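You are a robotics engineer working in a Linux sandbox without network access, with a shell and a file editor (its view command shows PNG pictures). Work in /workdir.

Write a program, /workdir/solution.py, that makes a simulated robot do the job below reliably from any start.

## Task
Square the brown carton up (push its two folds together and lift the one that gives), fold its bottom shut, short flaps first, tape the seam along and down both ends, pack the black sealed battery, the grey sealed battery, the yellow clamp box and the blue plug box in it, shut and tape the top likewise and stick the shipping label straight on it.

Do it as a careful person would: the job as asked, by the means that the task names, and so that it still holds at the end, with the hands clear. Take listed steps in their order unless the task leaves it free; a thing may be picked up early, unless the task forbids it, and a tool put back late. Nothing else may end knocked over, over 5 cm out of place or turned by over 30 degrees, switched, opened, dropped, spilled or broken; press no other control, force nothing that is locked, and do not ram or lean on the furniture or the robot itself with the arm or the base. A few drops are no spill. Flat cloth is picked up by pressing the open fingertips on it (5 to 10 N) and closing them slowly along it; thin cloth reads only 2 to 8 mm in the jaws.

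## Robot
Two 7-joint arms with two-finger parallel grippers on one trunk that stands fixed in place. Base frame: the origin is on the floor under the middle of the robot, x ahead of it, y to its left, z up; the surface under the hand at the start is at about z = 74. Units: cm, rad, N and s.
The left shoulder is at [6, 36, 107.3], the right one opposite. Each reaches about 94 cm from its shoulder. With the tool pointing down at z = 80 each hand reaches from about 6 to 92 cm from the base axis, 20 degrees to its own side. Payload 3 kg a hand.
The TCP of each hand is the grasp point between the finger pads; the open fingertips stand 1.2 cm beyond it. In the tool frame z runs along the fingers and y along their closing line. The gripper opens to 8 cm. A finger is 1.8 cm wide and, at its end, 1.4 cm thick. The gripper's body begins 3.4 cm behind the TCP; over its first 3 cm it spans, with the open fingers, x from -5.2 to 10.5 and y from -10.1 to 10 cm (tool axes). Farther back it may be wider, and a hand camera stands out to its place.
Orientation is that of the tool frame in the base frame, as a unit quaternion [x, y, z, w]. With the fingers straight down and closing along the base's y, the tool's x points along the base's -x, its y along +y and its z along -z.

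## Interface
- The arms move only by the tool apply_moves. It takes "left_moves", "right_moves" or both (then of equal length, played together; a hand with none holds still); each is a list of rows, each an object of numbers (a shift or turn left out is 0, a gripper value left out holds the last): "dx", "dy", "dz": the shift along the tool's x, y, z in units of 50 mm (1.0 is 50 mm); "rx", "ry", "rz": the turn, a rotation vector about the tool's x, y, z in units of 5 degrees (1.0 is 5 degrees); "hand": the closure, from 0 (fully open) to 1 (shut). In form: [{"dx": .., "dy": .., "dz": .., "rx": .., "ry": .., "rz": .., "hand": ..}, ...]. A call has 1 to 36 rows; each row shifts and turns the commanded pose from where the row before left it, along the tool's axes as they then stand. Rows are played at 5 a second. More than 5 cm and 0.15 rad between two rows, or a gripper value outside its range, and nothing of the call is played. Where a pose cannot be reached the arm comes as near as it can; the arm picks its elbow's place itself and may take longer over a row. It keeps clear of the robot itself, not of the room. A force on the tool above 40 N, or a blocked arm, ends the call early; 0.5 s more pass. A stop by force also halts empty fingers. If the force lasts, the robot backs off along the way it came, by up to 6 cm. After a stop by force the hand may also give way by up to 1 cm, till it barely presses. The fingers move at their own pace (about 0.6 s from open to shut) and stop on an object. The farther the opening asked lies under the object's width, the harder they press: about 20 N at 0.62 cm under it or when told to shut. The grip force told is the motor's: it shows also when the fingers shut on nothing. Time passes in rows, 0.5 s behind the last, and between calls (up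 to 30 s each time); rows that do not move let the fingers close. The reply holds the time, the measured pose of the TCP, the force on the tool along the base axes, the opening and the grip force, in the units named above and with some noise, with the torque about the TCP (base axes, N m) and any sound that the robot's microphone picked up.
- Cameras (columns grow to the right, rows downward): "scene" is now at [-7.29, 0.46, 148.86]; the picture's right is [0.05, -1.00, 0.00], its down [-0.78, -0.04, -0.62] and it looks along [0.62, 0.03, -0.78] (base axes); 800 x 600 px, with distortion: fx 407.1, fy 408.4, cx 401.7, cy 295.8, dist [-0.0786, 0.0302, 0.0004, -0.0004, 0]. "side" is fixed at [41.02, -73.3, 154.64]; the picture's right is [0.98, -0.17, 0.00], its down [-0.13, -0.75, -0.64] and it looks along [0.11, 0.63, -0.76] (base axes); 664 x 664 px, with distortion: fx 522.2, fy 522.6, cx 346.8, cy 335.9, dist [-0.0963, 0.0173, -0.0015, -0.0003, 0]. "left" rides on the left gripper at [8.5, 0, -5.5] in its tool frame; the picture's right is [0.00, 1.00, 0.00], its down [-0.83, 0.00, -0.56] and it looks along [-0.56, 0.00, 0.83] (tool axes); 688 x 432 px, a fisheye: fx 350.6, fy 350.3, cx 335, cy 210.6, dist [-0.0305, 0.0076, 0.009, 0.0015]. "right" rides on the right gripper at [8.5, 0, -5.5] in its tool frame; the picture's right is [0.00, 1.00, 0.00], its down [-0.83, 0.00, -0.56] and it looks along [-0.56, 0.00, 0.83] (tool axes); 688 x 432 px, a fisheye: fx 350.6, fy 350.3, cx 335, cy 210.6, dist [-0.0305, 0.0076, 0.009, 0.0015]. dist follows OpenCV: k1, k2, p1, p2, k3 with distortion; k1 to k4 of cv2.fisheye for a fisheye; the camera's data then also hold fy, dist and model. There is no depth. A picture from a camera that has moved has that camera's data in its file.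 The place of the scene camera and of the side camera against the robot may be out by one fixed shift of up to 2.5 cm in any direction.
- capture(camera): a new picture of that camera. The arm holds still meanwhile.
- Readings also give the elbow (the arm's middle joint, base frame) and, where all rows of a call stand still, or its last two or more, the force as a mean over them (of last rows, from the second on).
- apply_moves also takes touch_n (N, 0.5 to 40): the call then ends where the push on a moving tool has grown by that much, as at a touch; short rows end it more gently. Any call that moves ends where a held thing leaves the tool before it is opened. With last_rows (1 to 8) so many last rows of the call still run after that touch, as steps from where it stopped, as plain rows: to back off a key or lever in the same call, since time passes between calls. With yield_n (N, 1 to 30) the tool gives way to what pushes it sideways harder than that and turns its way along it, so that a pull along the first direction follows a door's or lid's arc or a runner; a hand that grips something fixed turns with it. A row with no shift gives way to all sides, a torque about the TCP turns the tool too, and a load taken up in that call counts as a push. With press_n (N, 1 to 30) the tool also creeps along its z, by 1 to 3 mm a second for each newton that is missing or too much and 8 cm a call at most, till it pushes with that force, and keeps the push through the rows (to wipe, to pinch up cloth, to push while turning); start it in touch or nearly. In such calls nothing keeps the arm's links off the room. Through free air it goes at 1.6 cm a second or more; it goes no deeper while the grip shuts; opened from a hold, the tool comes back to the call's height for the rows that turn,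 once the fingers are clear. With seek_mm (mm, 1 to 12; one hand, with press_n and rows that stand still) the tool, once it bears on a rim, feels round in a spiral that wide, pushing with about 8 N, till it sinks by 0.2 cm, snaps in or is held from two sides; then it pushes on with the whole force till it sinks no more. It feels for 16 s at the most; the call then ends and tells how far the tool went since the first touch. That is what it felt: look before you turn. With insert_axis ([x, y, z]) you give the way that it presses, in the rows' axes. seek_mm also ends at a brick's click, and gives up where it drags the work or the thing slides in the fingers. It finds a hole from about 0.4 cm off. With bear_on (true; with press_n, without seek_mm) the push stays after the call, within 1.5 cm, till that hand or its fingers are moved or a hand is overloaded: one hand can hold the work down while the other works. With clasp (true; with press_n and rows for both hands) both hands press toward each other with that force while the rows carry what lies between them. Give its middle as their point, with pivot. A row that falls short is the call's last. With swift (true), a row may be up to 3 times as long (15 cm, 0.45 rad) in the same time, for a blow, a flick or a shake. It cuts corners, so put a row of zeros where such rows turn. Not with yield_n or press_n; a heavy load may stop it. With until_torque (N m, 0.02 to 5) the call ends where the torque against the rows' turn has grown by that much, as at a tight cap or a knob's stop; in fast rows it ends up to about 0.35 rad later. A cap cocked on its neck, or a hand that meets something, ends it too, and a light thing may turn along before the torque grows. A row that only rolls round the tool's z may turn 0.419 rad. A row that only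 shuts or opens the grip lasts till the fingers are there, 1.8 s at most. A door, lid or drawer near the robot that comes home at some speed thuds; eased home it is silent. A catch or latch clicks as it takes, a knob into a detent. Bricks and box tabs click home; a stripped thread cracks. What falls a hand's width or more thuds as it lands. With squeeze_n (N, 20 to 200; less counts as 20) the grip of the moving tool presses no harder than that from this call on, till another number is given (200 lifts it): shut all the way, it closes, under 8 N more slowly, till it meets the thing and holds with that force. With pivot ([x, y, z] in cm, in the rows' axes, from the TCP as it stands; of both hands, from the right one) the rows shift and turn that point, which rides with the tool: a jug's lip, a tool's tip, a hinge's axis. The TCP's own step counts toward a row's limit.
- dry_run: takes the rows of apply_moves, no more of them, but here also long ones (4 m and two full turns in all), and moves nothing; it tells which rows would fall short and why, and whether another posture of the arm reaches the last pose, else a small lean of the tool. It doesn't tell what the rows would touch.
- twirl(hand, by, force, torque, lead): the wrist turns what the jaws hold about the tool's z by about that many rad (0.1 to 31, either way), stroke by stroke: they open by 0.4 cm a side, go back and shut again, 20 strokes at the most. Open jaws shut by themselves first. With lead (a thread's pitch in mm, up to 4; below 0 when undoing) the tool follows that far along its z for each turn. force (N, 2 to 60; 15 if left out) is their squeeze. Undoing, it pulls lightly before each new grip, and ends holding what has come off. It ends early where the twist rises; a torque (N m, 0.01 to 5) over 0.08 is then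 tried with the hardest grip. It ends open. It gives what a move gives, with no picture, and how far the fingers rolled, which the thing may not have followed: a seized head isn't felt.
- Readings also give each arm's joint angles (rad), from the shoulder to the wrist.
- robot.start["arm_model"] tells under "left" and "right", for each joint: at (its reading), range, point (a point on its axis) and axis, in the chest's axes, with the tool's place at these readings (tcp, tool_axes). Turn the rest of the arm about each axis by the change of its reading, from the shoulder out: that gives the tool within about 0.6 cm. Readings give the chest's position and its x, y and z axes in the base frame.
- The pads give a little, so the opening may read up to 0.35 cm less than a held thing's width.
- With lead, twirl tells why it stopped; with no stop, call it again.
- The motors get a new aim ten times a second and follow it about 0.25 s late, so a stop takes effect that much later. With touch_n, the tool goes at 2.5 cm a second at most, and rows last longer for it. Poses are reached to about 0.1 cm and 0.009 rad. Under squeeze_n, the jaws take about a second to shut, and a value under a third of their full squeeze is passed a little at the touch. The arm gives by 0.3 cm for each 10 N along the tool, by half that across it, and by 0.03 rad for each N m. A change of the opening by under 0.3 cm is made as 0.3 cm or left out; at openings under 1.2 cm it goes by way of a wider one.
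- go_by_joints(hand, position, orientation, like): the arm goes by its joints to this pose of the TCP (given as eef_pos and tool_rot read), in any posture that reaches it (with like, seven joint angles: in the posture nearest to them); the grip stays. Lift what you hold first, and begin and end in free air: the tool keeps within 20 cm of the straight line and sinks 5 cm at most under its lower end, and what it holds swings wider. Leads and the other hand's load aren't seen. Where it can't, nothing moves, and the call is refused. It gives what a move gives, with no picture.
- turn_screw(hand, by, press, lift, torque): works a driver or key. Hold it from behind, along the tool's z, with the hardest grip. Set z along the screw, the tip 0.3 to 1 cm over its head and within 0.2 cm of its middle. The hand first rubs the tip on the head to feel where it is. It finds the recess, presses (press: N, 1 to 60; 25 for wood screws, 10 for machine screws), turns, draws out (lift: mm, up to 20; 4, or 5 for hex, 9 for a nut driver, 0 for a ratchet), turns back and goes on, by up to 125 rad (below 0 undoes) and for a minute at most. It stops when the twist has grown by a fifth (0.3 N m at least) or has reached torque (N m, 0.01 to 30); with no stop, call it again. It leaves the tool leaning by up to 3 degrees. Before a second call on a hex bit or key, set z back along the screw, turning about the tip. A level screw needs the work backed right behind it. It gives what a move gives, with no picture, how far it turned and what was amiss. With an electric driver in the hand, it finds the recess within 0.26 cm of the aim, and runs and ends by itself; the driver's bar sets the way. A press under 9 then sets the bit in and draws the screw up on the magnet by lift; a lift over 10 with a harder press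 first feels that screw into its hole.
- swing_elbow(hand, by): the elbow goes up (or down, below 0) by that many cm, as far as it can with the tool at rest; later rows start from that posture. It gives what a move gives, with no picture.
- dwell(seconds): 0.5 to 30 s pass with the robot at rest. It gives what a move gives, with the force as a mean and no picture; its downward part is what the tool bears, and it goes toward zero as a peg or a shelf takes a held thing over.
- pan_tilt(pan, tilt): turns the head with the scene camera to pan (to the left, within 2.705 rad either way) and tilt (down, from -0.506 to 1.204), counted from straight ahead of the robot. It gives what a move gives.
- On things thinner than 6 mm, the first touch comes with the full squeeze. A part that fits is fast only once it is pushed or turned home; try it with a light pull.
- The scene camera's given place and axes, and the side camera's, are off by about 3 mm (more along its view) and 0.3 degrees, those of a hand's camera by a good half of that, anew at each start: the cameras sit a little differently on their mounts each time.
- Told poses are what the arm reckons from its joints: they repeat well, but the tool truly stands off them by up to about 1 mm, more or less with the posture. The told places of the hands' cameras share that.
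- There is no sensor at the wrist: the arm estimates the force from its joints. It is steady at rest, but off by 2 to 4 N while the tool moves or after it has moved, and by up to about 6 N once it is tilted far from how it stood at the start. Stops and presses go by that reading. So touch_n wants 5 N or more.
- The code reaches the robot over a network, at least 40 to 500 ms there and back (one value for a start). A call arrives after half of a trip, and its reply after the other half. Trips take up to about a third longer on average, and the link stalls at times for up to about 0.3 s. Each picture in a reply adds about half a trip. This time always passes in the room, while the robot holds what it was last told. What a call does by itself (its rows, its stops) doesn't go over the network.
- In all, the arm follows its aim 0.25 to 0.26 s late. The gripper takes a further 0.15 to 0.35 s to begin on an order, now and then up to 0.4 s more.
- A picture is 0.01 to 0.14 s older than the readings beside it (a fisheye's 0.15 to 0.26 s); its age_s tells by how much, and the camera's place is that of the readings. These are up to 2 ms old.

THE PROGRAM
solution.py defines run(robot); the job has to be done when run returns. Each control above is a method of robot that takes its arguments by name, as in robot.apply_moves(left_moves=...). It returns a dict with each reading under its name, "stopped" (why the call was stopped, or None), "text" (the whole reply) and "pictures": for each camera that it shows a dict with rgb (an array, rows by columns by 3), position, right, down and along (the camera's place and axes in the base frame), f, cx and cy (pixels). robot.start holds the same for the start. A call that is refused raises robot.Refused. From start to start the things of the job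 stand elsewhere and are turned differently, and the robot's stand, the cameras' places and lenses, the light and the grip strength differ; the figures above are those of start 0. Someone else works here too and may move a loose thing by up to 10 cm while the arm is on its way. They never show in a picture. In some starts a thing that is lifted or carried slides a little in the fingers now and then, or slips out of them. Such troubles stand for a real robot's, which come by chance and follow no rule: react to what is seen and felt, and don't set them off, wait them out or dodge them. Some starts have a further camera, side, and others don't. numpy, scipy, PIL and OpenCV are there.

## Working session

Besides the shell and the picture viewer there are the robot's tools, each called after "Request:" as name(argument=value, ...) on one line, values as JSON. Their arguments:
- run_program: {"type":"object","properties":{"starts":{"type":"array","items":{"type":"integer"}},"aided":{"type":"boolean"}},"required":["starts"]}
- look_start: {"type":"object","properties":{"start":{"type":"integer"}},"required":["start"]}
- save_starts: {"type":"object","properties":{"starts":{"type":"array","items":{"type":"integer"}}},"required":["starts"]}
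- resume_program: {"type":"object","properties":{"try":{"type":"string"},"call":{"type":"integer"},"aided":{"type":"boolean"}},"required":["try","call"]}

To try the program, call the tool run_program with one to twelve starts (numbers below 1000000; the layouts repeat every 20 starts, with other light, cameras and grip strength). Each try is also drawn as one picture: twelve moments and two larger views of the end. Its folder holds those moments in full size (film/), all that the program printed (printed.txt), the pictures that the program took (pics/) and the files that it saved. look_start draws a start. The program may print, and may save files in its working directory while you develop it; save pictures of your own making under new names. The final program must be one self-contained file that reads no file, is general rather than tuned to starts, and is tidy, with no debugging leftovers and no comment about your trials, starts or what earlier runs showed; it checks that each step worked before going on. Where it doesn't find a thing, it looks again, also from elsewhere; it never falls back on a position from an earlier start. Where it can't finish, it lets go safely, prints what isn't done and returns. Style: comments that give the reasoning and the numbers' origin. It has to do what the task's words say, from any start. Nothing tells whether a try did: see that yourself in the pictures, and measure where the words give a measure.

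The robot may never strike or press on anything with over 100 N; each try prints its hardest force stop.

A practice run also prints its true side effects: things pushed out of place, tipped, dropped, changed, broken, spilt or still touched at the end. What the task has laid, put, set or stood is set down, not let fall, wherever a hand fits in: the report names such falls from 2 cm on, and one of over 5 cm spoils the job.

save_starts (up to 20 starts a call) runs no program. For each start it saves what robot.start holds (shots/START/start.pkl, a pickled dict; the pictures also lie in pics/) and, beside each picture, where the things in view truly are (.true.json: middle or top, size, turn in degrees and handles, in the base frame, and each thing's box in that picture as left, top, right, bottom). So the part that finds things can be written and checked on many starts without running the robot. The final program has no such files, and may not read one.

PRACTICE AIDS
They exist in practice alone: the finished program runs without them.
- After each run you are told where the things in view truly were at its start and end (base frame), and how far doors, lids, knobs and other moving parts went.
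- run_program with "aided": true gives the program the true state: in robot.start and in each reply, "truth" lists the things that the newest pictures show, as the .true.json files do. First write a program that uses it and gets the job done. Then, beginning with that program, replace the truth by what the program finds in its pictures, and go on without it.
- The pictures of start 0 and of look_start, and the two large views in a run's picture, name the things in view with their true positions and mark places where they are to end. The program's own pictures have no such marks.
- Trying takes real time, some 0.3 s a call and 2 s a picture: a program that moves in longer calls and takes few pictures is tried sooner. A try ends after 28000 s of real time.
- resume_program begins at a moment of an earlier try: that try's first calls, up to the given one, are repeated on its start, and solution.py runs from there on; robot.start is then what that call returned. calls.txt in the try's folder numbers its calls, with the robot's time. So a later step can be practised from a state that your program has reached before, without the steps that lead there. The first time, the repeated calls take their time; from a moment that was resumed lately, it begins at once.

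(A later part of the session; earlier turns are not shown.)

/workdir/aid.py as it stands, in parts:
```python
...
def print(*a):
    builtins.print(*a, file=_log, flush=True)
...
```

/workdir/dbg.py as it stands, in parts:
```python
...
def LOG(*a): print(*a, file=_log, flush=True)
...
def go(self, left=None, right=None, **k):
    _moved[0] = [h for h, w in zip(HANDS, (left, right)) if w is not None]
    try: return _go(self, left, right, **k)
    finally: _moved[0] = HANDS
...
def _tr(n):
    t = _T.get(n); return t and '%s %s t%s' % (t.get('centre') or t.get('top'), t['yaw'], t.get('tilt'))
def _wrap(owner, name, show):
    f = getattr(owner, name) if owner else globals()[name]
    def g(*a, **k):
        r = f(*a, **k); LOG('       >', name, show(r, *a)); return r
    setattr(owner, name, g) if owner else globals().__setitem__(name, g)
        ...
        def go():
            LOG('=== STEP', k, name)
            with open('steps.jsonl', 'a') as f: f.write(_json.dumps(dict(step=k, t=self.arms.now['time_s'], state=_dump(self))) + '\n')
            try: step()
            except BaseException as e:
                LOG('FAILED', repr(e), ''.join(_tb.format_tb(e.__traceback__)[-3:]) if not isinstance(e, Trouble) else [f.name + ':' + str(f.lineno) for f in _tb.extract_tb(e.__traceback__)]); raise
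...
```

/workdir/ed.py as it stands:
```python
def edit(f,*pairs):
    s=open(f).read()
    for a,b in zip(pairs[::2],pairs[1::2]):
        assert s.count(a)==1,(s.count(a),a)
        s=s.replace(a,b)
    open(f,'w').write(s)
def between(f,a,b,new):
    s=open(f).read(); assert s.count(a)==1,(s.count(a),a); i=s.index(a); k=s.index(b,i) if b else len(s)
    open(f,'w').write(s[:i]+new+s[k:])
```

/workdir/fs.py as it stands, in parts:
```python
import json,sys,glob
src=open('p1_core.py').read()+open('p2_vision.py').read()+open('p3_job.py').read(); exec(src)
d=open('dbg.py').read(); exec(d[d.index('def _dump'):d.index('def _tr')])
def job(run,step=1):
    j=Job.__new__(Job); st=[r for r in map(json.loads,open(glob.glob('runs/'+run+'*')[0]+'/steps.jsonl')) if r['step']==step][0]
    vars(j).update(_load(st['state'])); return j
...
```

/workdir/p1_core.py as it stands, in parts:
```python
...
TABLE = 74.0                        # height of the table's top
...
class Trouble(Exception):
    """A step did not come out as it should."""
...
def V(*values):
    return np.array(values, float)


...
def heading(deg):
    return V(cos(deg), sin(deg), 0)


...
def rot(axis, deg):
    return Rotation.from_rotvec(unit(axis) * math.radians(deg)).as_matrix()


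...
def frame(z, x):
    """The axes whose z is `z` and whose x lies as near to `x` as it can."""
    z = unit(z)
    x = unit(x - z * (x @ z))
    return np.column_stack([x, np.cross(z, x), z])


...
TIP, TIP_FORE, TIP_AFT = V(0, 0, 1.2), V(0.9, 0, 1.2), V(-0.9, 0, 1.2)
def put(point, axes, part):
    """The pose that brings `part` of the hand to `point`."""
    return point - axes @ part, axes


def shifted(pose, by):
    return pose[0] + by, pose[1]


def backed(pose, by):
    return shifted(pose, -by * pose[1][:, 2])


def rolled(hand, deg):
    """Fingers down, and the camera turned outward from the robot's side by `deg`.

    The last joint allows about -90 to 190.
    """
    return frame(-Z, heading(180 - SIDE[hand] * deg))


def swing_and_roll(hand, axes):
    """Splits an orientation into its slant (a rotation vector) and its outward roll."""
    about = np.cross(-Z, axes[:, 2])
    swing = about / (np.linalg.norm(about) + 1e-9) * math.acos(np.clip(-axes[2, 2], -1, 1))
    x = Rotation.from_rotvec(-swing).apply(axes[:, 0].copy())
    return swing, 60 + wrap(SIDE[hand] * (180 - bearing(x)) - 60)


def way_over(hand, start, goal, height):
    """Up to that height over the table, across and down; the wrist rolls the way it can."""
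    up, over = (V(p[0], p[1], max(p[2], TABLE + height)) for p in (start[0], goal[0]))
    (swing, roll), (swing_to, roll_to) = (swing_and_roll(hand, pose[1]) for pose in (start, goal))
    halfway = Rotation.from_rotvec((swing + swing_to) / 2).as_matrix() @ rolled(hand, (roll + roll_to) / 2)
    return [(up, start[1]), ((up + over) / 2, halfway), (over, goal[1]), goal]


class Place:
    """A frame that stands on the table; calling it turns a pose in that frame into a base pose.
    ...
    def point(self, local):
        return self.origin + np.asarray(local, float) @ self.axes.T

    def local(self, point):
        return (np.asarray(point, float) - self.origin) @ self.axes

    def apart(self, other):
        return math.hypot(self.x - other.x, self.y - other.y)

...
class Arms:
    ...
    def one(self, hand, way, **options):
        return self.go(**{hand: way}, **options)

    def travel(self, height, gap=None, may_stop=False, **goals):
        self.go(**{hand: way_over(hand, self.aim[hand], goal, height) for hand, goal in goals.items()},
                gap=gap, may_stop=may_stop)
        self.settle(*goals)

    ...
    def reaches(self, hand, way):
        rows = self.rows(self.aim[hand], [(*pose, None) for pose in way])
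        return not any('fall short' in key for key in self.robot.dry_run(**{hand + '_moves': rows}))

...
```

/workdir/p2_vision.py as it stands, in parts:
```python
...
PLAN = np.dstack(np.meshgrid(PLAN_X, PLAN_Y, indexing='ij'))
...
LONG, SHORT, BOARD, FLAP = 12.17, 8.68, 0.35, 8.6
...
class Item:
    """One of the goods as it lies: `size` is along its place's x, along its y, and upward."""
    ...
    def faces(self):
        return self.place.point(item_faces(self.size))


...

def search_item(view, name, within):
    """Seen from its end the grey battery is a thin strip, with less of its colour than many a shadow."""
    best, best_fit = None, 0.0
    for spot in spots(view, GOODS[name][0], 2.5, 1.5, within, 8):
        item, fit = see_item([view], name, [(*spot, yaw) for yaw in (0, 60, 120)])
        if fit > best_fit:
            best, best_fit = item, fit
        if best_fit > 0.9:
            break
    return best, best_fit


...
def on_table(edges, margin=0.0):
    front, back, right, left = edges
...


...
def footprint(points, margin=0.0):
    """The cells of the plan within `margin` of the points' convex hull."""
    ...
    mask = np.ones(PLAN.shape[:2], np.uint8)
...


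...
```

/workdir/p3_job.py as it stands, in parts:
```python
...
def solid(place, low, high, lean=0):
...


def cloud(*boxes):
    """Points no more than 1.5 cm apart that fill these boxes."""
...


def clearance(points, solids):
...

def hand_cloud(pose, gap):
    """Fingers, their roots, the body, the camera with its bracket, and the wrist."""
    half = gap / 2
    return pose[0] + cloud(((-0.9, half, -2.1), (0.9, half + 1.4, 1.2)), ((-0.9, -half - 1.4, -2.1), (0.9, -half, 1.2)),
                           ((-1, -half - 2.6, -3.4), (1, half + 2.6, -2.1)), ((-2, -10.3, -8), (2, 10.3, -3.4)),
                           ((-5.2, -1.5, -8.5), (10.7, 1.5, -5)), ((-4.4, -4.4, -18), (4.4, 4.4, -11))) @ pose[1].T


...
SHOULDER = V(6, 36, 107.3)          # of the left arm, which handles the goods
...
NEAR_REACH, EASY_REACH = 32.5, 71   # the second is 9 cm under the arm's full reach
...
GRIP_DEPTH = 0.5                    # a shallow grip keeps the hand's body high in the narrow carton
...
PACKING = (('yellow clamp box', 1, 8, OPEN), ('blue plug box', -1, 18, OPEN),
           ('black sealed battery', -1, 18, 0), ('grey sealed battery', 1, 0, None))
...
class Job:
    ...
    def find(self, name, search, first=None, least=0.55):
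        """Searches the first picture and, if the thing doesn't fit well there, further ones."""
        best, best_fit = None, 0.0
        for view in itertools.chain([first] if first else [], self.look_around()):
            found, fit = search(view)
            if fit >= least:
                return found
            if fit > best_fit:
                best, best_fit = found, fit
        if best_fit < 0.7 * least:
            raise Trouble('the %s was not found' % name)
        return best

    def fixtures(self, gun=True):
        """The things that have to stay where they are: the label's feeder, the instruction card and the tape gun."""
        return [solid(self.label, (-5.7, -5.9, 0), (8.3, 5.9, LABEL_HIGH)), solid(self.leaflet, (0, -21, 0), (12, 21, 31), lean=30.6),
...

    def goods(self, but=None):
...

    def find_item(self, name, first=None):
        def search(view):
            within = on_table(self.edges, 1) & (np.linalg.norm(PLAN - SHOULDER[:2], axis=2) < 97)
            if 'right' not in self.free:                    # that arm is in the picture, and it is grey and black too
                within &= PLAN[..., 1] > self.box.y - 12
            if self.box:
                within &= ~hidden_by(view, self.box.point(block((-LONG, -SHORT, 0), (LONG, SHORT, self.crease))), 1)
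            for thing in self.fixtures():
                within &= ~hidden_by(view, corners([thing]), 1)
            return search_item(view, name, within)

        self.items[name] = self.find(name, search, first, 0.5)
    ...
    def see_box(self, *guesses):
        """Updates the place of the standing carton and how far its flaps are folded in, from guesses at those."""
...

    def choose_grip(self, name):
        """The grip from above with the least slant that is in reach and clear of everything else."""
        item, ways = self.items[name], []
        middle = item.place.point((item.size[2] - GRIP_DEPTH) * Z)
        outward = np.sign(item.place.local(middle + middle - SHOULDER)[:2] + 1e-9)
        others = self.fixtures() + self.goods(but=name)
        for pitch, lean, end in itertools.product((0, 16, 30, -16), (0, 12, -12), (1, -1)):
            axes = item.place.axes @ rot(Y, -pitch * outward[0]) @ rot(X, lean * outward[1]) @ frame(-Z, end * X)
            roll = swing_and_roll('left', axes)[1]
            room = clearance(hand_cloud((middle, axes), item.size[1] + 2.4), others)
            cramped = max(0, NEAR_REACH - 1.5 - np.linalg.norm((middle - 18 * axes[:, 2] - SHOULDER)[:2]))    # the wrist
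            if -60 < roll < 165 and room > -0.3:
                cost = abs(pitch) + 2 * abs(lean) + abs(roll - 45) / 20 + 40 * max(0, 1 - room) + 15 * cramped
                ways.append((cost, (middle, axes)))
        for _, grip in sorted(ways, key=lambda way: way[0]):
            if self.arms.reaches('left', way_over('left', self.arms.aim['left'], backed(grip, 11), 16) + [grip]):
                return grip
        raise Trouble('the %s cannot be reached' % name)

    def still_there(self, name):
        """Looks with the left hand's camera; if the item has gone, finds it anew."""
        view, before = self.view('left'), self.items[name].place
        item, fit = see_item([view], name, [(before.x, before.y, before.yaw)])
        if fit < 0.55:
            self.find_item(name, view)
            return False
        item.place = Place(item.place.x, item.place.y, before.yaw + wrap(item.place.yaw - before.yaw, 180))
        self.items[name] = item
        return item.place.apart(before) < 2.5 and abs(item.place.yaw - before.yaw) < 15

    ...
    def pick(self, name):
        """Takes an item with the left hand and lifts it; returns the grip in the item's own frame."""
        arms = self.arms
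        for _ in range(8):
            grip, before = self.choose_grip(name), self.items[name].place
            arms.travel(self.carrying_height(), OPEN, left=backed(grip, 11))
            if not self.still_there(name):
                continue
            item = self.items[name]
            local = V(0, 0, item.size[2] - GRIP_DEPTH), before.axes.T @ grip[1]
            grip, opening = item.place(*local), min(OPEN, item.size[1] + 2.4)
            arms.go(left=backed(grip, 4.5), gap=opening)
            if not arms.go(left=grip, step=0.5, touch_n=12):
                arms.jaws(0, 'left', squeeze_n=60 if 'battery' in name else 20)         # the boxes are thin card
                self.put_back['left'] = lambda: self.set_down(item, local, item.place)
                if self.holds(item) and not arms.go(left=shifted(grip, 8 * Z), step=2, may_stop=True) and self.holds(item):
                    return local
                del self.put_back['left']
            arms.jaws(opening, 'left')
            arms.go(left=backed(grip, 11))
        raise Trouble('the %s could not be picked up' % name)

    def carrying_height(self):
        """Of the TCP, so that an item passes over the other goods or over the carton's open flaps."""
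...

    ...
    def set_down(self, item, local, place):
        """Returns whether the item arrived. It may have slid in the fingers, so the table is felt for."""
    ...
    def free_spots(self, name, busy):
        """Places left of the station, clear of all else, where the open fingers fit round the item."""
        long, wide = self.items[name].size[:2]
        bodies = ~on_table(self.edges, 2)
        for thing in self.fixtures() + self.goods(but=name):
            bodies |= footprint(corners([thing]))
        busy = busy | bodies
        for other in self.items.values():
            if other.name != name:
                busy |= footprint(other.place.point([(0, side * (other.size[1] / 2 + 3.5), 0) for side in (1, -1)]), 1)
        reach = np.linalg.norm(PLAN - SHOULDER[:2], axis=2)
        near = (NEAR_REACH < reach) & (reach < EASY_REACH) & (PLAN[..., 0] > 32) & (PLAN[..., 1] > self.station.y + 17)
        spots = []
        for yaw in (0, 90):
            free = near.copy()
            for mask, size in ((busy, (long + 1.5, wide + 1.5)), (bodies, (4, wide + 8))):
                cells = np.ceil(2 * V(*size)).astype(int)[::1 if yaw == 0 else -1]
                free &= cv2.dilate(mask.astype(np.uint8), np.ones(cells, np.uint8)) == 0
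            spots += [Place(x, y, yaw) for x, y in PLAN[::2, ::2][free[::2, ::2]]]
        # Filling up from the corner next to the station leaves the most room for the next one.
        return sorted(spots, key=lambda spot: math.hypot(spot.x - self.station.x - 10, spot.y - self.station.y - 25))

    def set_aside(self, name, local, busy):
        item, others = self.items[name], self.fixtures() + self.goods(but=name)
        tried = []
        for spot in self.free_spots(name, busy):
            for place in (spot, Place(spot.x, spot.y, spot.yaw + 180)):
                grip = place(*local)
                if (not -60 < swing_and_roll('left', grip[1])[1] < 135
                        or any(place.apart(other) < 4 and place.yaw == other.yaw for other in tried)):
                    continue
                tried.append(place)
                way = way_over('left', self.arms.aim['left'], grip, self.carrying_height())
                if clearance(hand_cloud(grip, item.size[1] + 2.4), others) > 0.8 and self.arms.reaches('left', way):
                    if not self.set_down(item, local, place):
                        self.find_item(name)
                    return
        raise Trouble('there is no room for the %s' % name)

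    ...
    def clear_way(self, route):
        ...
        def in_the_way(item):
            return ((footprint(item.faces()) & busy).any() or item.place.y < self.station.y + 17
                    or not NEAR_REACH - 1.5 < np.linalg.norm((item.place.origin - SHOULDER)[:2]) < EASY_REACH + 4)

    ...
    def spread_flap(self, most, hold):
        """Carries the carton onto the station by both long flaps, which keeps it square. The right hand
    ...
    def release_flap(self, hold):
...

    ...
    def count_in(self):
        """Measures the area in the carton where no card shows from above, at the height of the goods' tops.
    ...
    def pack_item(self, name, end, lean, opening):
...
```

```bash
cd /workdir && cat > e15.py <<'E'
from ed import *
s=open('p3_job.py').read()
a=s.index('    def choose_grip(self, name):'); b=s.index('    def still_there(self, name):')
s=s[:a]+'''    def obstacles(self, name):
        """What the hand has to keep clear of at that item."""
        standing = [solid(self.box, (-12.5, -9, 0), (12.5, 9, self.crease + FLAP))] if self.box else []
        return self.fixtures() + self.goods(but=name) + standing

    def grips(self, item):
        """The grips from above that are clear of everything else, each with its cost; those with least slant come first."""
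        middle, others, ways = item.place.point((item.size[2] - GRIP_DEPTH) * Z), self.obstacles(item.name), []
        outward = np.sign(item.place.local(middle + middle - SHOULDER)[:2] + 1e-9)
        for pitch, lean, end in itertools.product((0, 16, 30, -16), (0, 12, -12), (1, -1)):
            axes = item.place.axes @ rot(Y, -pitch * outward[0]) @ rot(X, lean * outward[1]) @ frame(-Z, end * X)
            roll = swing_and_roll('left', axes)[1]
            room = clearance(hand_cloud((middle, axes), item.size[1] + 2.4), others)
            cramped = max(0, NEAR_REACH - 1.5 - from_shoulder(middle - 18 * axes[:, 2]))        # the wrist
            if -60 < roll < 165 and room > -0.3:
                cost = abs(pitch) + 2 * abs(lean) + abs(roll - 45) / 20 + 40 * max(0, 1 - room) + 15 * cramped
                ways.append((cost, (middle, axes)))
        return sorted(ways, key=lambda way: way[0])

    def choose_grip(self, name):
        """The best grip that is in reach, if there is one."""
        for _, grip in self.grips(self.items[name]):
            if self.arms.reaches('left', way_over('left', self.arms.aim['left'], backed(grip, 11), 16) + [grip]):
                return grip
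        return None

    def ways_out(self, item):
        """The few best shifts that bring an item to where it can be gripped, without pushing anything else."""
        others, half, ways = self.obstacles(item.name), V(*item.size) / 2, []
        body = item.place.point(cloud((half * (-1, -1, 0), half * (1, 1, 2))))
        least = min(0.3, clearance(body, others) - 0.1)
        for by in (far * heading(deg) for far in (5, 9, 13) for deg in range(0, 360, 30)):
            moved = Item(item.name, Place(*(item.place.origin + by)[:2], item.place.yaw), item.size)
            clear = min(clearance(body + by * part / 4, others) for part in (1, 2, 3, 4)) > least
            if clear and on_table(self.edges, 2)[footprint(moved.faces())].all():
                strain = np.linalg.norm(by) + 5 * max(0, from_shoulder(moved.place.origin) - EASY_REACH)
                ways += [(cost + strain, by) for cost, _ in self.grips(moved)[:1]]
        return [by for _, by in sorted(ways, key=lambda way: way[0])[:6]]

    def draw_out(self, name):
        """The shut fingertips press on an item that is hemmed in or too far off, and pull it along.

        The hand may lean the way it pulls, which is away from whatever hinders it.
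        """
        arms, item, others = self.arms, self.items[name], self.obstacles(name)
        top = item.place.point(item.size[2] * Z)
        for by, lean, roll in itertools.product(self.ways_out(item), (0, 20, 35), (45, 90, 0, 135, -45)):
            axes = rot(np.cross(Z, by), lean) @ rolled('left', roll)
            over, on, there = (put(top + shift, axes, TIP) for shift in (6 * Z, -0.5 * Z, by))
            hand = np.concatenate([hand_cloud(pose, 0) for pose in (over, on, there)])
            if (clearance(hand, others) > 0.3 and hand[:, 2].min() > TABLE + 0.8
                    and arms.reaches('left', way_over('left', arms.aim['left'], over, self.carrying_height()) + [on, there])):
                break
        else:
            raise Trouble('the %s lies where the hand does not get at it' % name)
        arms.travel(self.carrying_height(), 0, left=over)
        if arms.go(left=shifted(on, -0.5 * Z), step=0.4, touch_n=8):
            pressed = shifted(arms.aim['left'], -0.3 * Z)   # the arm's give makes 10 N more of that
            arms.go(left=[pressed, shifted(pressed, by)], step=1, may_stop=True)
        arms.go(left=shifted(arms.aim['left'], 5 * Z), step=2)
        self.find_item(name)

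'''+s[b:]
open('p3_job.py','w').write(s)
edit('p3_job.py','''            grip, before = self.choose_grip(name), self.items[name].place
''','''            grip, before = self.choose_grip(name), self.items[name].place
            if grip is None:
                self.find_item(name)                        # something else may have been taken for it
                if self.choose_grip(name) is None:
                    self.draw_out(name)
                continue
''','''        item, others = self.items[name], self.fixtures() + self.goods(but=name)
''','''        item, others = self.items[name], self.obstacles(name)
''','''not NEAR_REACH - 1.5 < np.linalg.norm((item.place.origin - SHOULDER)[:2]) < EASY_REACH + 4)''','''not NEAR_REACH - 1.5 < from_shoulder(item.place.origin) < EASY_REACH + 4)''',
'''(np.linalg.norm(PLAN - SHOULDER[:2], axis=2) < 97)''','''(from_shoulder(PLAN) < 97)''',
'''reach = np.linalg.norm(PLAN - SHOULDER[:2], axis=2)''','''reach = from_shoulder(PLAN)''',
'''def hand_cloud(pose, gap):''','''def from_shoulder(points):
    return np.linalg.norm(points[..., :2] - SHOULDER[:2], axis=-1)


def hand_cloud(pose, gap):''',
'''            return search_item(view, name, within)
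''','''            return search_item(view, name, within, [item.place for item in self.items.values() if item.name != name])
''')
edit('p2_vision.py','''def search_item(view, name, within):
    """Seen from its end the grey battery is a thin strip, with less of its colour than many a shadow."""
''','''def search_item(view, name, within, taken):
    """Seen from its end the grey battery is a thin strip, with less of its colour than many a shadow.

    From close by it is much like the black one, so the places that other goods have `taken` don't count.
    """
''','''        if fit > best_fit:
            best, best_fit = item, fit
        if best_fit > 0.9:
            break
    return best, best_fit


def search_flat''','''        if fit > best_fit and all(item.place.apart(place) > 2.5 for place in taken):
            best, best_fit = item, fit
        if best_fit > 0.9:
            break
    return best, best_fit


def search_flat''')
E
PYTHONPATH=. python3 e15.py; sed -n '/^class Item/,/^def see_item/p' p2_vision.py; cat >> dbg.py <<'E'
_wrap(Job, 'ways_out', lambda r, j, i: np.round(r).tolist())
_wrap(Job, 'draw_out', lambda r, j, n: (n, j.items[n].place, j.items[n].size, _tr(n)))
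E
cat > x8.py <<'E'
def shove(j, name, dx, yaw, d):
    """sets the item beside the carton and pushes it to d cm from the wall"""
    arms = j.arms; local = j.pick(name); item = j.items[name]
    for y2 in (yaw, yaw + 180):
        place = Place(j.box.x + dx, j.box.y + 21, y2)
        if -60 < swing_and_roll('left', place(*local)[1])[1] < 135: break
    j.set_down(item, local, place)
    axes = rolled('left', 90); half = item.size[1] / 2 + 0.9
    arms.travel(27, 0, left=(V(place.x, place.y + half + 1, TABLE + 3.0), axes))
    axes = rot(np.cross(Z, Y), 15) @ axes
    arms.go(left=[(V(place.x, place.y + half, TABLE + 3.0), axes), (V(place.x, j.box.y + 8.9 + d + half, TABLE + 3.0), axes)], step=0.8)
    arms.go(left=shifted(arms.aim['left'], 5 * Z + 3 * Y))
    j.find_item(name)

def experiment(j, arms):
    LOG('ITEMS', [(n, i.place) for n, i in j.items.items()])
    j.spread_flap(72, 52); at_rest = j.flaps; j.see_box((0, -52, 0, 0)); j.flaps = at_rest; j.count_in()
    for (name, *how), (dx, d) in zip(PACKING, ((0, 3.2), (-4, 6), (3, 2.8), (0, 2.5))):
        LOG('=== ITEM', name)
        shove(j, name, dx, 0, d)
        LOG('=== SHOVED', name)
        j.pack_item(name, *how)
    j.release_flap(52)
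E
python3 - <<'E'
exec(open('/workdir/fs.py').read().split("if __name__")[0])
for s in range(200,212):
    j=job('133_start%d'%s,6); print(s,j.box,[(round(i.place.x),round(i.place.y)) for i in j.items.values()])
E
```

```text
class Item:
    """One of the goods as it lies: `size` is along its place's x, along its y, and upward."""

    def __init__(self, name, place, size):
        self.name, self.place, self.size = name, place, size

    def faces(self):
        return self.place.point(item_faces(self.size))


def item_faces(size):
    return block((-size[0] / 2, -size[1] / 2, 0), (size[0] / 2, size[1] / 2, size[2]))


def see_item(views, name, starts):
200 (52.0, 7.5, 0.7 deg) [(71, 32), (72, 43), (51, 42), (62, 41)]
201 (51.7, 7.4, 0.1 deg) [(51, 49), (70, 33), (61, 49), (69, 43)]
202 (51.5, 8.1, -1.6 deg) [(75, 29), (70, 46), (62, 51), (70, 36)]
203 (52.4, 7.5, 1.0 deg) [(71, 34), (62, 49), (76, 27), (70, 44)]
204 (52.4, 7.3, 2.2 deg) [(71, 41), (72, 32), (51, 49), (62, 48)]
205 (52.7, 6.8, -0.3 deg) [(71, 43), (52, 53), (62, 53), (74, 33)]
206 (52.4, 7.8, 1.2 deg) [(62, 49), (71, 33), (76, 26), (70, 43)]
207 (50.7, 8.0, 1.2 deg) [(61, 49), (70, 33), (70, 43), (75, 27)]
208 (52.1, 7.2, 3.0 deg) [(59, 49), (74, 36), (49, 49), (69, 45)]
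209 (52.2, 8.2, 0.1 deg) [(73, 33), (71, 42), (57, 55), (69, 52)]
210 (52.0, 8.2, -4.5 deg) [(62, 41), (70, 36), (75, 29), (52, 40)]
211 (52.1, 8.0, -0.0 deg) [(58, 54), (71, 41), (73, 31), (69, 51)]
```

```bash
cd /workdir && ./mk x=x8.py 133_start207 6
```

```text
try 133_start207 call 214
```

Request:
resume_program(try="133_start207", call=214, aided=true)

```text
start 207: the program crashed; ended at 927 s after 217 calls; force stops 2, the hardest at 40 N; side effects: pk carton back top is still touched; picture: runs/135_start207/film.png
truly, at the start (base frame, cm): brown carton middle [36.7, 10.8, 74.2], turned -91.0 degrees; black sealed battery middle [37.2, 28.5, 76.9], turned 174.0 degrees; brown carton inside top [32.2, 10.8, 82.8], turned -91.0 degrees; grey sealed battery middle [62.3, 24.0, 76.9], turned 141.0 degrees; yellow clamp box middle [60.2, -8.7, 76.0], turned 127.0 degrees; blue plug box middle [49.2, 41.7, 76.2], turned -10.0 degrees; shipping label middle [61.0, -37.5, 81.5], turned -94.0 degrees; carton leaflet middle [81.3, -0.5, 87.3], turned -97.0 degrees; brown carton back top flap middle [45.8, -6.3, 75.2], turned to 0.0 degrees (shut 90.0, open 0.0); brown carton right top flap middle [45.4, -9.9, 74.5], turned to -0.0 degrees (shut 90.0, open 0.0); label feeder middle [63.6, -37.7, 77.7], turned -94.0 degrees; brown carton left top flap middle [45.7, 14.2, 74.9], turned to 0.0 degrees (shut 90.0, open 0.0); brown carton back wall middle [36.5, -6.2, 75.2], turned to 178.0 degrees (shut 90.0, open 0.0); brown carton right wall middle [36.4, -9.7, 74.5], turned to 2.0 degrees (shut 90.0, open 0.0); brown carton front top flap middle [46.1, 10.6, 74.2], turned to 0.0 degrees (shut 90.0, open 0.0); brown carton left wall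 middle [36.8, 14.3, 74.9], turned to 2.0 degrees (shut 90.0, open 0.0)
truly, at the end (base frame, cm): brown carton middle [50.7, 15.6, 79.5], turned 0.0 degrees; black sealed battery middle [45.7, 4.5, 77.7], turned 90.0 degrees; brown carton inside top [50.7, 7.0, 74.9], turned 0.0 degrees; grey sealed battery middle [50.9, 21.4, 75.2], turned -180.0 degrees; yellow clamp box middle [60.1, 3.9, 76.8], turned 89.0 degrees; blue plug box middle [41.2, 4.0, 77.1], turned -90.0 degrees; shipping label middle [61.0, -37.5, 81.5], turned -94.0 degrees; brown carton back top flap middle [50.9, -5.3, 87.0], turned to -50.3 degrees (shut 90.0, open 0.0); brown carton back wall middle [50.9, -1.8, 79.2], turned to 91.0 degrees (shut 90.0, open 0.0); brown carton left top flap middle [38.7, 6.8, 88.4], turned to 0.9 degrees (shut 90.0, open 0.0); brown carton left wall middle [38.6, 7.0, 79.4], turned to 89.0 degrees (shut 90.0, open 0.0); brown carton back bottom flap middle [50.9, 2.6, 74.2], turned to 89.0 degrees (shut 90.0, open 0.0); brown carton left bottom flap middle [42.9, 7.1, 74.7], turned to 89.7 degrees (shut 90.0, open 0.0); brown carton front top flap middle [50.7, 15.5, 88.9], turned to -1.3 degrees (shut 90.0, open 0.0); brown carton right top flap middle [63.0, 6.7, 88.4], turned to 0.0 degrees (shut 90.0, open 0.0); brown carton front bottom flap middle [50.7, 11.3, 74.3], turned to 89.0 degrees (shut 90.0, open 0.0)
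truly, parts that move: brown carton back top flap turns from 90 (shut) to 0 (open) degrees: 0 at the start, -71.8 to 3 on the way, -50.3 at the end; brown carton right top flap turns from 90 (shut) to 0 (open) degrees: -0 at the start, -0 to -0 on the way, 0 at the end; brown carton left top flap turns from 90 (shut) to 0 (open) degrees: 0 at the start, 0 to 1.6 on the way, 0.9 at the end; brown carton back wall turns from 90 (shut) to 0 (open) degrees: 178 at the start, 45.5 to 178 on the way, 91 at the end; brown carton right wall turns from 90 (shut) to 0 (open) degrees: 2 at the start, 2 to 134.5 on the way, 89 at the end; brown carton front top flap turns from 90 (shut) to 0 (open) degrees: 0 at the start, -1.6 to 2.7 on the way, -1.3 at the end; brown carton left wall turns from 90 (shut) to 0 (open) degrees: 2 at the start, 2 to 134.5 on the way, 89 at the end; brown carton left bottom flap turns from 90 (shut) to 0 (open) degrees: 0 at the start, 0 to 114.3 on the way, 89.7 at the end
Traceback (most recent call last):
  File "solution.py", line 2368, in run
    j=Job(robot); _job[0]=j; vars(j).update(_load(RESUME["state"])); experiment(j,j.arms)
                                                                     ~~~~~~~~~~^^^^^^^^^^
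  File "solution.py", line 2364, in experiment
    j.pack_item(name, *how)
    ~~~~~~~~~~~^^^^^^^^^^^^
  File "solution.py", line 2099, in pack_item
    local, item = self.pick(name), self.items[name]
                  ~~~~~~~~~^^^^^^
  File "solution.py", line 1215, in pick
    self.draw_out(name)
    ~~~~~~~~~~~~~^^^^^^
  File "solution.py", line 2297, in g
    r = f(*a, **k); LOG('       >', name, show(r, *a)); return r
  File "solution.py", line 1181, in draw_out
    arms.travel(self.carrying_height(), 0, left=over)
    ~~~~~~~~~~~^^^^^^^^^^^^^^^^^^^^^^^^^^^^^^^^^^^^^^
  File "solution.py", line 265, in travel
    self.go(**{hand: way_over(hand, self.aim[hand], goal, height) for hand, goal in goals.items()},
    ~~~~~~~^^^^^^^^^^^^^^^^^^^^^^^^^^^^^^^^^^^^^^^^^^^^^^^^^^^^^^^^^^^^^^^^^^^^^^^^^^^^^^^^^^^^^^^^
  File "solution.py", line 2258, in go
    try: return _go(self, left, right, **k)
                ~~~^^^^^^^^^^^^^^^^^^^^^^^^
  File "solution.py", line 251, in go
    raise Trouble(stopped or 'a pose is out of reach')
<run_path>.Trouble: stopped in row 15 (left hand): the force on the tool passed its limit at 40 N (the readings are from after the stop); the commanded pose is now the measured one
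```

```bash
cd /workdir && grep -E "===|ways_out|draw_out|find_item|still_there|!!|count_in \(" runs/135_start207/log.txt | sed -E 's/ +/ /g; s/sealed battery//; s/ [fkrl][bt]=-?[0-9]+//g; s/ J\[[^ ]*//; s/ w=[0-9]+//' | cut -c1-170 | head -70
```

```text
 > count_in (17, ['yellow clamp box', 'blue plug box', 'black ', 'grey sealed battery'])
=== ITEM yellow clamp box
 > still_there (np.True_, 'yellow clamp box', (61.1, 48.8, -0.6 deg), (8.5, 5.0, 4.0), '[60.9, 49.0, 76.0] 180.0 t0')
 > find_item ('yellow clamp box', (50.6, 19.0, 0.3 deg), (8.5, 5.0, 4.0), '[50.7, 19.1, 76.0] -180.0 t0')
=== SHOVED yellow clamp box
 > find_item ('yellow clamp box', (50.5, 18.9, 0.2 deg), (8.5, 5.0, 4.0), '[50.7, 19.1, 76.0] -180.0 t0')
 > ways_out [[0.0, 9.0, 0.0], [-6.0, 11.0, 0.0], [7.0, 11.0, 0.0], [0.0, 13.0, 0.0], [5.0, 8.0, 0.0], [-4.0, 8.0, 0.0]]
 560.2 draw_out:330 L[50.6,19.7,85.0] F[0,2,1] g0.0 
 564.0 draw_out:331 L[50.6,19.6,79.5] F[0,1,4] g0.0 !! row 16 (left hand): TOUCH
 566.6 draw_out:333 L[50.7,28.4,79.5] F[0,-4,9] g0.0 
 567.8 draw_out:334 L[50.6,28.6,84.2] F[-0,2,-0] g0.0 B[50.7,7.1,74.9]/0 
 > find_item ('yellow clamp box', (51.0, 28.4, -0.2 deg), (8.5, 5.0, 4.0), '[50.7, 27.9, 76.0] 180.0 t0')
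 > draw_out ('yellow clamp box', (51.0, 28.4, -0.2 deg), (8.5, 5.0, 4.0), '[50.7, 27.9, 76.0] 180.0 t0')
 > still_there (np.True_, 'yellow clamp box', (50.7, 27.8, 0.2 deg), (8.5, 5.0, 4.0), '[50.7, 27.9, 76.0] 180.0 t0')
 593.9 put_in:1212 L[53.1,4.3,79.0] F[-2,1,0] g5.0/18N B[50.6,7.1,74.9]/0 yel[53.4,4.3,77.0]/90/t9 !! row 13 (left hand): the arm was blocked
 > count_in (64, ['blue plug box', 'black ', 'grey sealed battery'])
=== ITEM blue plug box
 > still_there (np.True_, 'blue plug box', (70.0, 33.0, 269.9 deg), (8.0, 4.5, 4.5), '[70.0, 33.2, 76.2] -90.0 t0')
 638.6 set_down:403 L[46.9,27.9,78.0] F[-0,1,1] g4.4/21N !! row 17 (left hand): TOUCH
 > find_item ('blue plug box', (47.0, 22.1, 0.8 deg), (8.0, 4.5, 4.5), '[46.7, 21.7, 76.2] 0.0 t0')
=== SHOVED blue plug box
 > find_item ('blue plug box', (47.0, 22.2, 0.8 deg), (8.0, 4.5, 4.5), '[46.7, 21.7, 76.2] 0.0 t0')
 > ways_out [[5.0, 8.0, 0.0], [0.0, 9.0, 0.0], [-4.0, 8.0, 0.0], [-6.0, 11.0, 0.0], [11.0, 6.0, 0.0], [7.0, 11.0, 0.0]]
 664.6 draw_out:330 L[46.9,22.1,85.7] F[-2,1,2] g0.0 
 668.8 draw_out:331 L[47.1,22.1,79.7] F[-3,1,4] g0.0 !! row 18 (left hand): TOUCH
 670.7 draw_out:333 L[49.5,26.0,79.7] F[-1,2,2] g0.0 !! row 7 (left hand): the force on the tool passed its limit at 40 N (the readings are from after the stop)
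 671.9 draw_out:334 L[49.4,26.1,84.6] F[-1,-0,0] g0.0 
 > find_item ('blue plug box', (49.2, 25.6, -0.1 deg), (8.0, 4.5, 4.5), '[48.9, 25.1, 76.2] 0.0 t0')
 > draw_out ('blue plug box', (49.2, 25.6, -0.1 deg), (8.0, 4.5, 4.5), '[48.9, 25.1, 76.2] 0.0 t0')
 > still_there (np.True_, 'blue plug box', (48.9, 25.0, -1.1 deg), (8.0, 4.5, 4.5), '[48.9, 25.1, 76.2] 0.0 t0')
 > count_in (116, ['black ', 'grey sealed battery'])
=== ITEM black 
 > still_there (np.True_, 'black ', (69.9, 42.8, 269.9 deg), (9.7, 4.3, 5.2), '[69.9, 43.1, 76.9] 90.0 t0')
 > find_item ('black ', (53.5, 18.5, 178.9 deg), (9.7, 4.3, 5.2), '[53.5, 18.6, 76.9] 179.0 t0')
=== SHOVED black 
 > find_item ('black ', (53.5, 18.4, -1.1 deg), (9.7, 4.3, 5.2), '[53.5, 18.6, 76.9] 179.0 t0')
 > ways_out [[0.0, 9.0, 0.0], [-6.0, 11.0, 0.0], [7.0, 11.0, 0.0], [0.0, 13.0, 0.0], [13.0, 0.0, 0.0], [5.0, 8.0, 0.0]]
 771.8 draw_out:330 L[53.5,19.1,86.2] F[-2,0,2] g0.0 
 775.6 draw_out:331 L[53.6,19.2,80.7] F[-1,1,2] g0.0 B[50.5,7.2,75.0]/0 !! row 16 (left hand): TOUCH
 778.2 draw_out:333 L[53.6,28.1,80.7] F[2,-3,9] g0.0 B[50.5,7.1,75.0]/0 
 779.3 draw_out:334 L[53.5,28.1,85.4] F[-0,1,1] g0.0 
 > find_item ('black ', (53.9, 27.8, -0.0 deg), (9.7, 4.3, 5.2), '[53.5, 27.4, 76.9] 179.0 t0')
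 > draw_out ('black ', (53.9, 27.8, -0.0 deg), (9.7, 4.3, 5.2), '[53.5, 27.4, 76.9] 179.0 t0')
 > still_there (np.True_, 'black ', (53.7, 27.1, -1.2 deg), (9.7, 4.3, 5.2), '[53.5, 27.4, 76.9] 179.0 t0')
 > count_in (142, ['grey '])
=== ITEM grey 
 > still_there (np.True_, 'grey ', (75.1, 27.0, -0.2 deg), (9.7, 2.5, 5.2), '[75.1, 27.1, 76.9] 180.0 t0')
 > find_item ('grey ', (40.1, -4.5, 112.1 deg), (5.2, 2.5, 9.7), '[50.9, 18.3, 76.9] -180.0 t0')
=== SHOVED grey 
 > find_item ('grey ', (52.3, 17.9, -0.5 deg), (9.7, 2.5, 5.2), '[50.9, 18.3, 76.9] -180.0 t0')
 > ways_out [[7.0, 11.0, 0.0], [0.0, 13.0, 0.0], [-6.0, 11.0, 0.0], [0.0, 9.0, 0.0], [13.0, 0.0, 0.0], [5.0, 8.0, 0.0]]
 867.1 draw_out:330 L[52.4,18.6,86.2] F[-1,0,0] g0.0 
 871.1 draw_out:331 L[52.4,18.6,80.7] F[-1,1,3] g0.0 B[50.5,7.1,74.9]/0 !! row 17 (left hand): TOUCH
 874.4 draw_out:333 L[52.2,31.5,80.4] F[-1,0,2] g0.0 B[50.5,7.1,74.9]/0 
 875.6 draw_out:334 L[52.3,31.5,85.4] F[-1,0,-0] g0.0 
 > find_item ('grey ', (42.2, 18.8, 18.7 deg), (9.7, 2.5, 5.2), '[50.9, 21.4, 75.2] -180.0 t90')
 > draw_out ('grey ', (42.2, 18.8, 18.7 deg), (9.7, 2.5, 5.2), '[50.9, 21.4, 75.2] -180.0 t90')
 > find_item ('grey ', (42.5, 18.9, 18.9 deg), (9.7, 2.5, 5.2), '[50.9, 21.4, 75.2] -180.0 t90')
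 > ways_out [[0.0, 9.0, 0.0], [7.0, 11.0, 0.0], [0.0, 13.0, 0.0], [-6.0, 11.0, 0.0], [-13.0, 0.0, 0.0], [5.0, 8.0, 0.0]]
 889.7 draw_out:330 L[42.5,19.5,86.3] F[-1,1,2] g0.0 
 893.9 draw_out:331 L[42.4,19.6,79.1] F[-0,0,2] g0.0 
 895.0 draw_out:334 L[42.4,19.6,84.2] F[-0,1,0] g0.0 
 > find_item ('grey ', (40.4, -4.6, 121.4 deg), (5.2, 2.5, 9.7), '[50.9, 21.4, 75.2] -180.0 t90')
 > draw_out ('grey ', (40.4, -4.6, 121.4 deg), (5.2, 2.5, 9.7), '[50.9, 21.4, 75.2] -180.0 t90')
 > find_item ('grey ', (43.8, 19.2, 18.7 deg), (9.7, 2.5, 5.2), '[50.9, 21.4, 75.2] -180.0 t90')
 > ways_out [[0.0, 9.0, 0.0], [7.0, 11.0, 0.0], [0.0, 13.0, 0.0], [-6.0, 11.0, 0.0], [5.0, 8.0, 0.0], [-4.0, 8.0, 0.0]]
 906.6 draw_out:330 L[43.9,19.7,86.2] F[-1,0,2] g0.0 B[50.5,7.1,74.9]/0 
 910.8 draw_out:331 L[43.9,19.7,79.4] F[-1,1,2] g0.0 B[50.5,7.1,74.9]/0 
 912.1 draw_out:334 L[43.9,19.7,84.3] F[-1,-0,1] g0.0 
 > find_item ('grey ', (40.5, 18.2, 18.6 deg), (9.7, 2.5, 5.2), '[50.9, 21.4, 75.2] -180.0 t90')
```

```bash
cd /workdir && ls && wc -l p1_core.py p2_vision.py p3_job.py && cat mk
```

```text
aid.py
base.py
cam.py
camlib.py
col.py
cv.py
dbg.py
e.py
e1.py
e10.py
e11.py
e12.py
e13.py
e14.py
e15.py
e2.py
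e3.py
e4.py
e5.py
e6.py
e7.py
e8.py
e9.py
ed.py
fs.py
fs2.py
g1.py
g2.py
k1.py
k2.py
k3.py
k4.py
k5.py
kin.py
lays.json
ld.py
lg
lg2
lq
ls_
lx
mk
mont.py
p1_core.py
p2_vision.py
p3_job.bak_0440
p3_job.py
pics
runs
rv.py
shots
solution.py
start0
sv.py
t1.py
t10.py
t11.py
t12.py
t13.py
t14.py
t15.py
t16.py
t17.py
t18.py
t19.py
t2.py
t20.py
t21.py
t22.py
t23.py
t24.py
t25.py
t26.py
t3.py
t30.py
t30_way.py
t31.py
t32.py
t33.py
t34.py
t35.py
t36.py
t37.py
t38.py
t39.py
t4.py
t40.py
t41.py
t42.py
t43.py
t44.py
t45.py
t46.py
t5.py
t6.py
t7.py
t8.py
t9.py
tl.py
tl2.py
tl3.py
tl5.py
ts.py
v
vt.py
x1.py
x2.py
x3.py
x4.py
x5.py
x6.py
x7.py
x8.py
   292 p1_core.py
   559 p2_vision.py
  1377 p3_job.py
  2228 total
#!/usr/bin/env python3
"""mk [final] | mk [last=N] [run step]"""
import sys,json,glob
a=sys.argv[1:]; src=''.join(open('/workdir/'+f).read() for f in ('p1_core.py','p2_vision.py','p3_job.py'))
if a!=['final']:
    last=99; res=None
    ex=open('/workdir/'+a.pop(0)[2:]).read() if a and a[0].startswith('x=') else ''
    if a and a[0].startswith('last='): last=int(a.pop(0)[5:])
    if a:
        d=glob.glob('/workdir/runs/'+a[0]+'*')[0]; res=[r for r in map(json.loads,open(d+'/steps.jsonl')) if r['step']==int(a[1])][0]
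        c=[l.split() for l in open(d+'/calls.txt') if l[0].isdigit()]
        print('try',d.split('/')[-1],'call',[l[0] for l in c if float(l[1])<=res['t']+.051 and l[3]!='dry_run'][-1])
    src+=open('/workdir/dbg.py').read()+'inf = math.inf\nRESUME = %r\nLAST = %d\n'%(res,last)
    if ex: src+=ex+'\ndef run(robot):\n    j=Job(robot); _job[0]=j; vars(j).update(_load(RESUME["state"])); experiment(j,j.arms)\n'
compile(src,'s','exec'); open('/workdir/solution.py','w').write(src)
```

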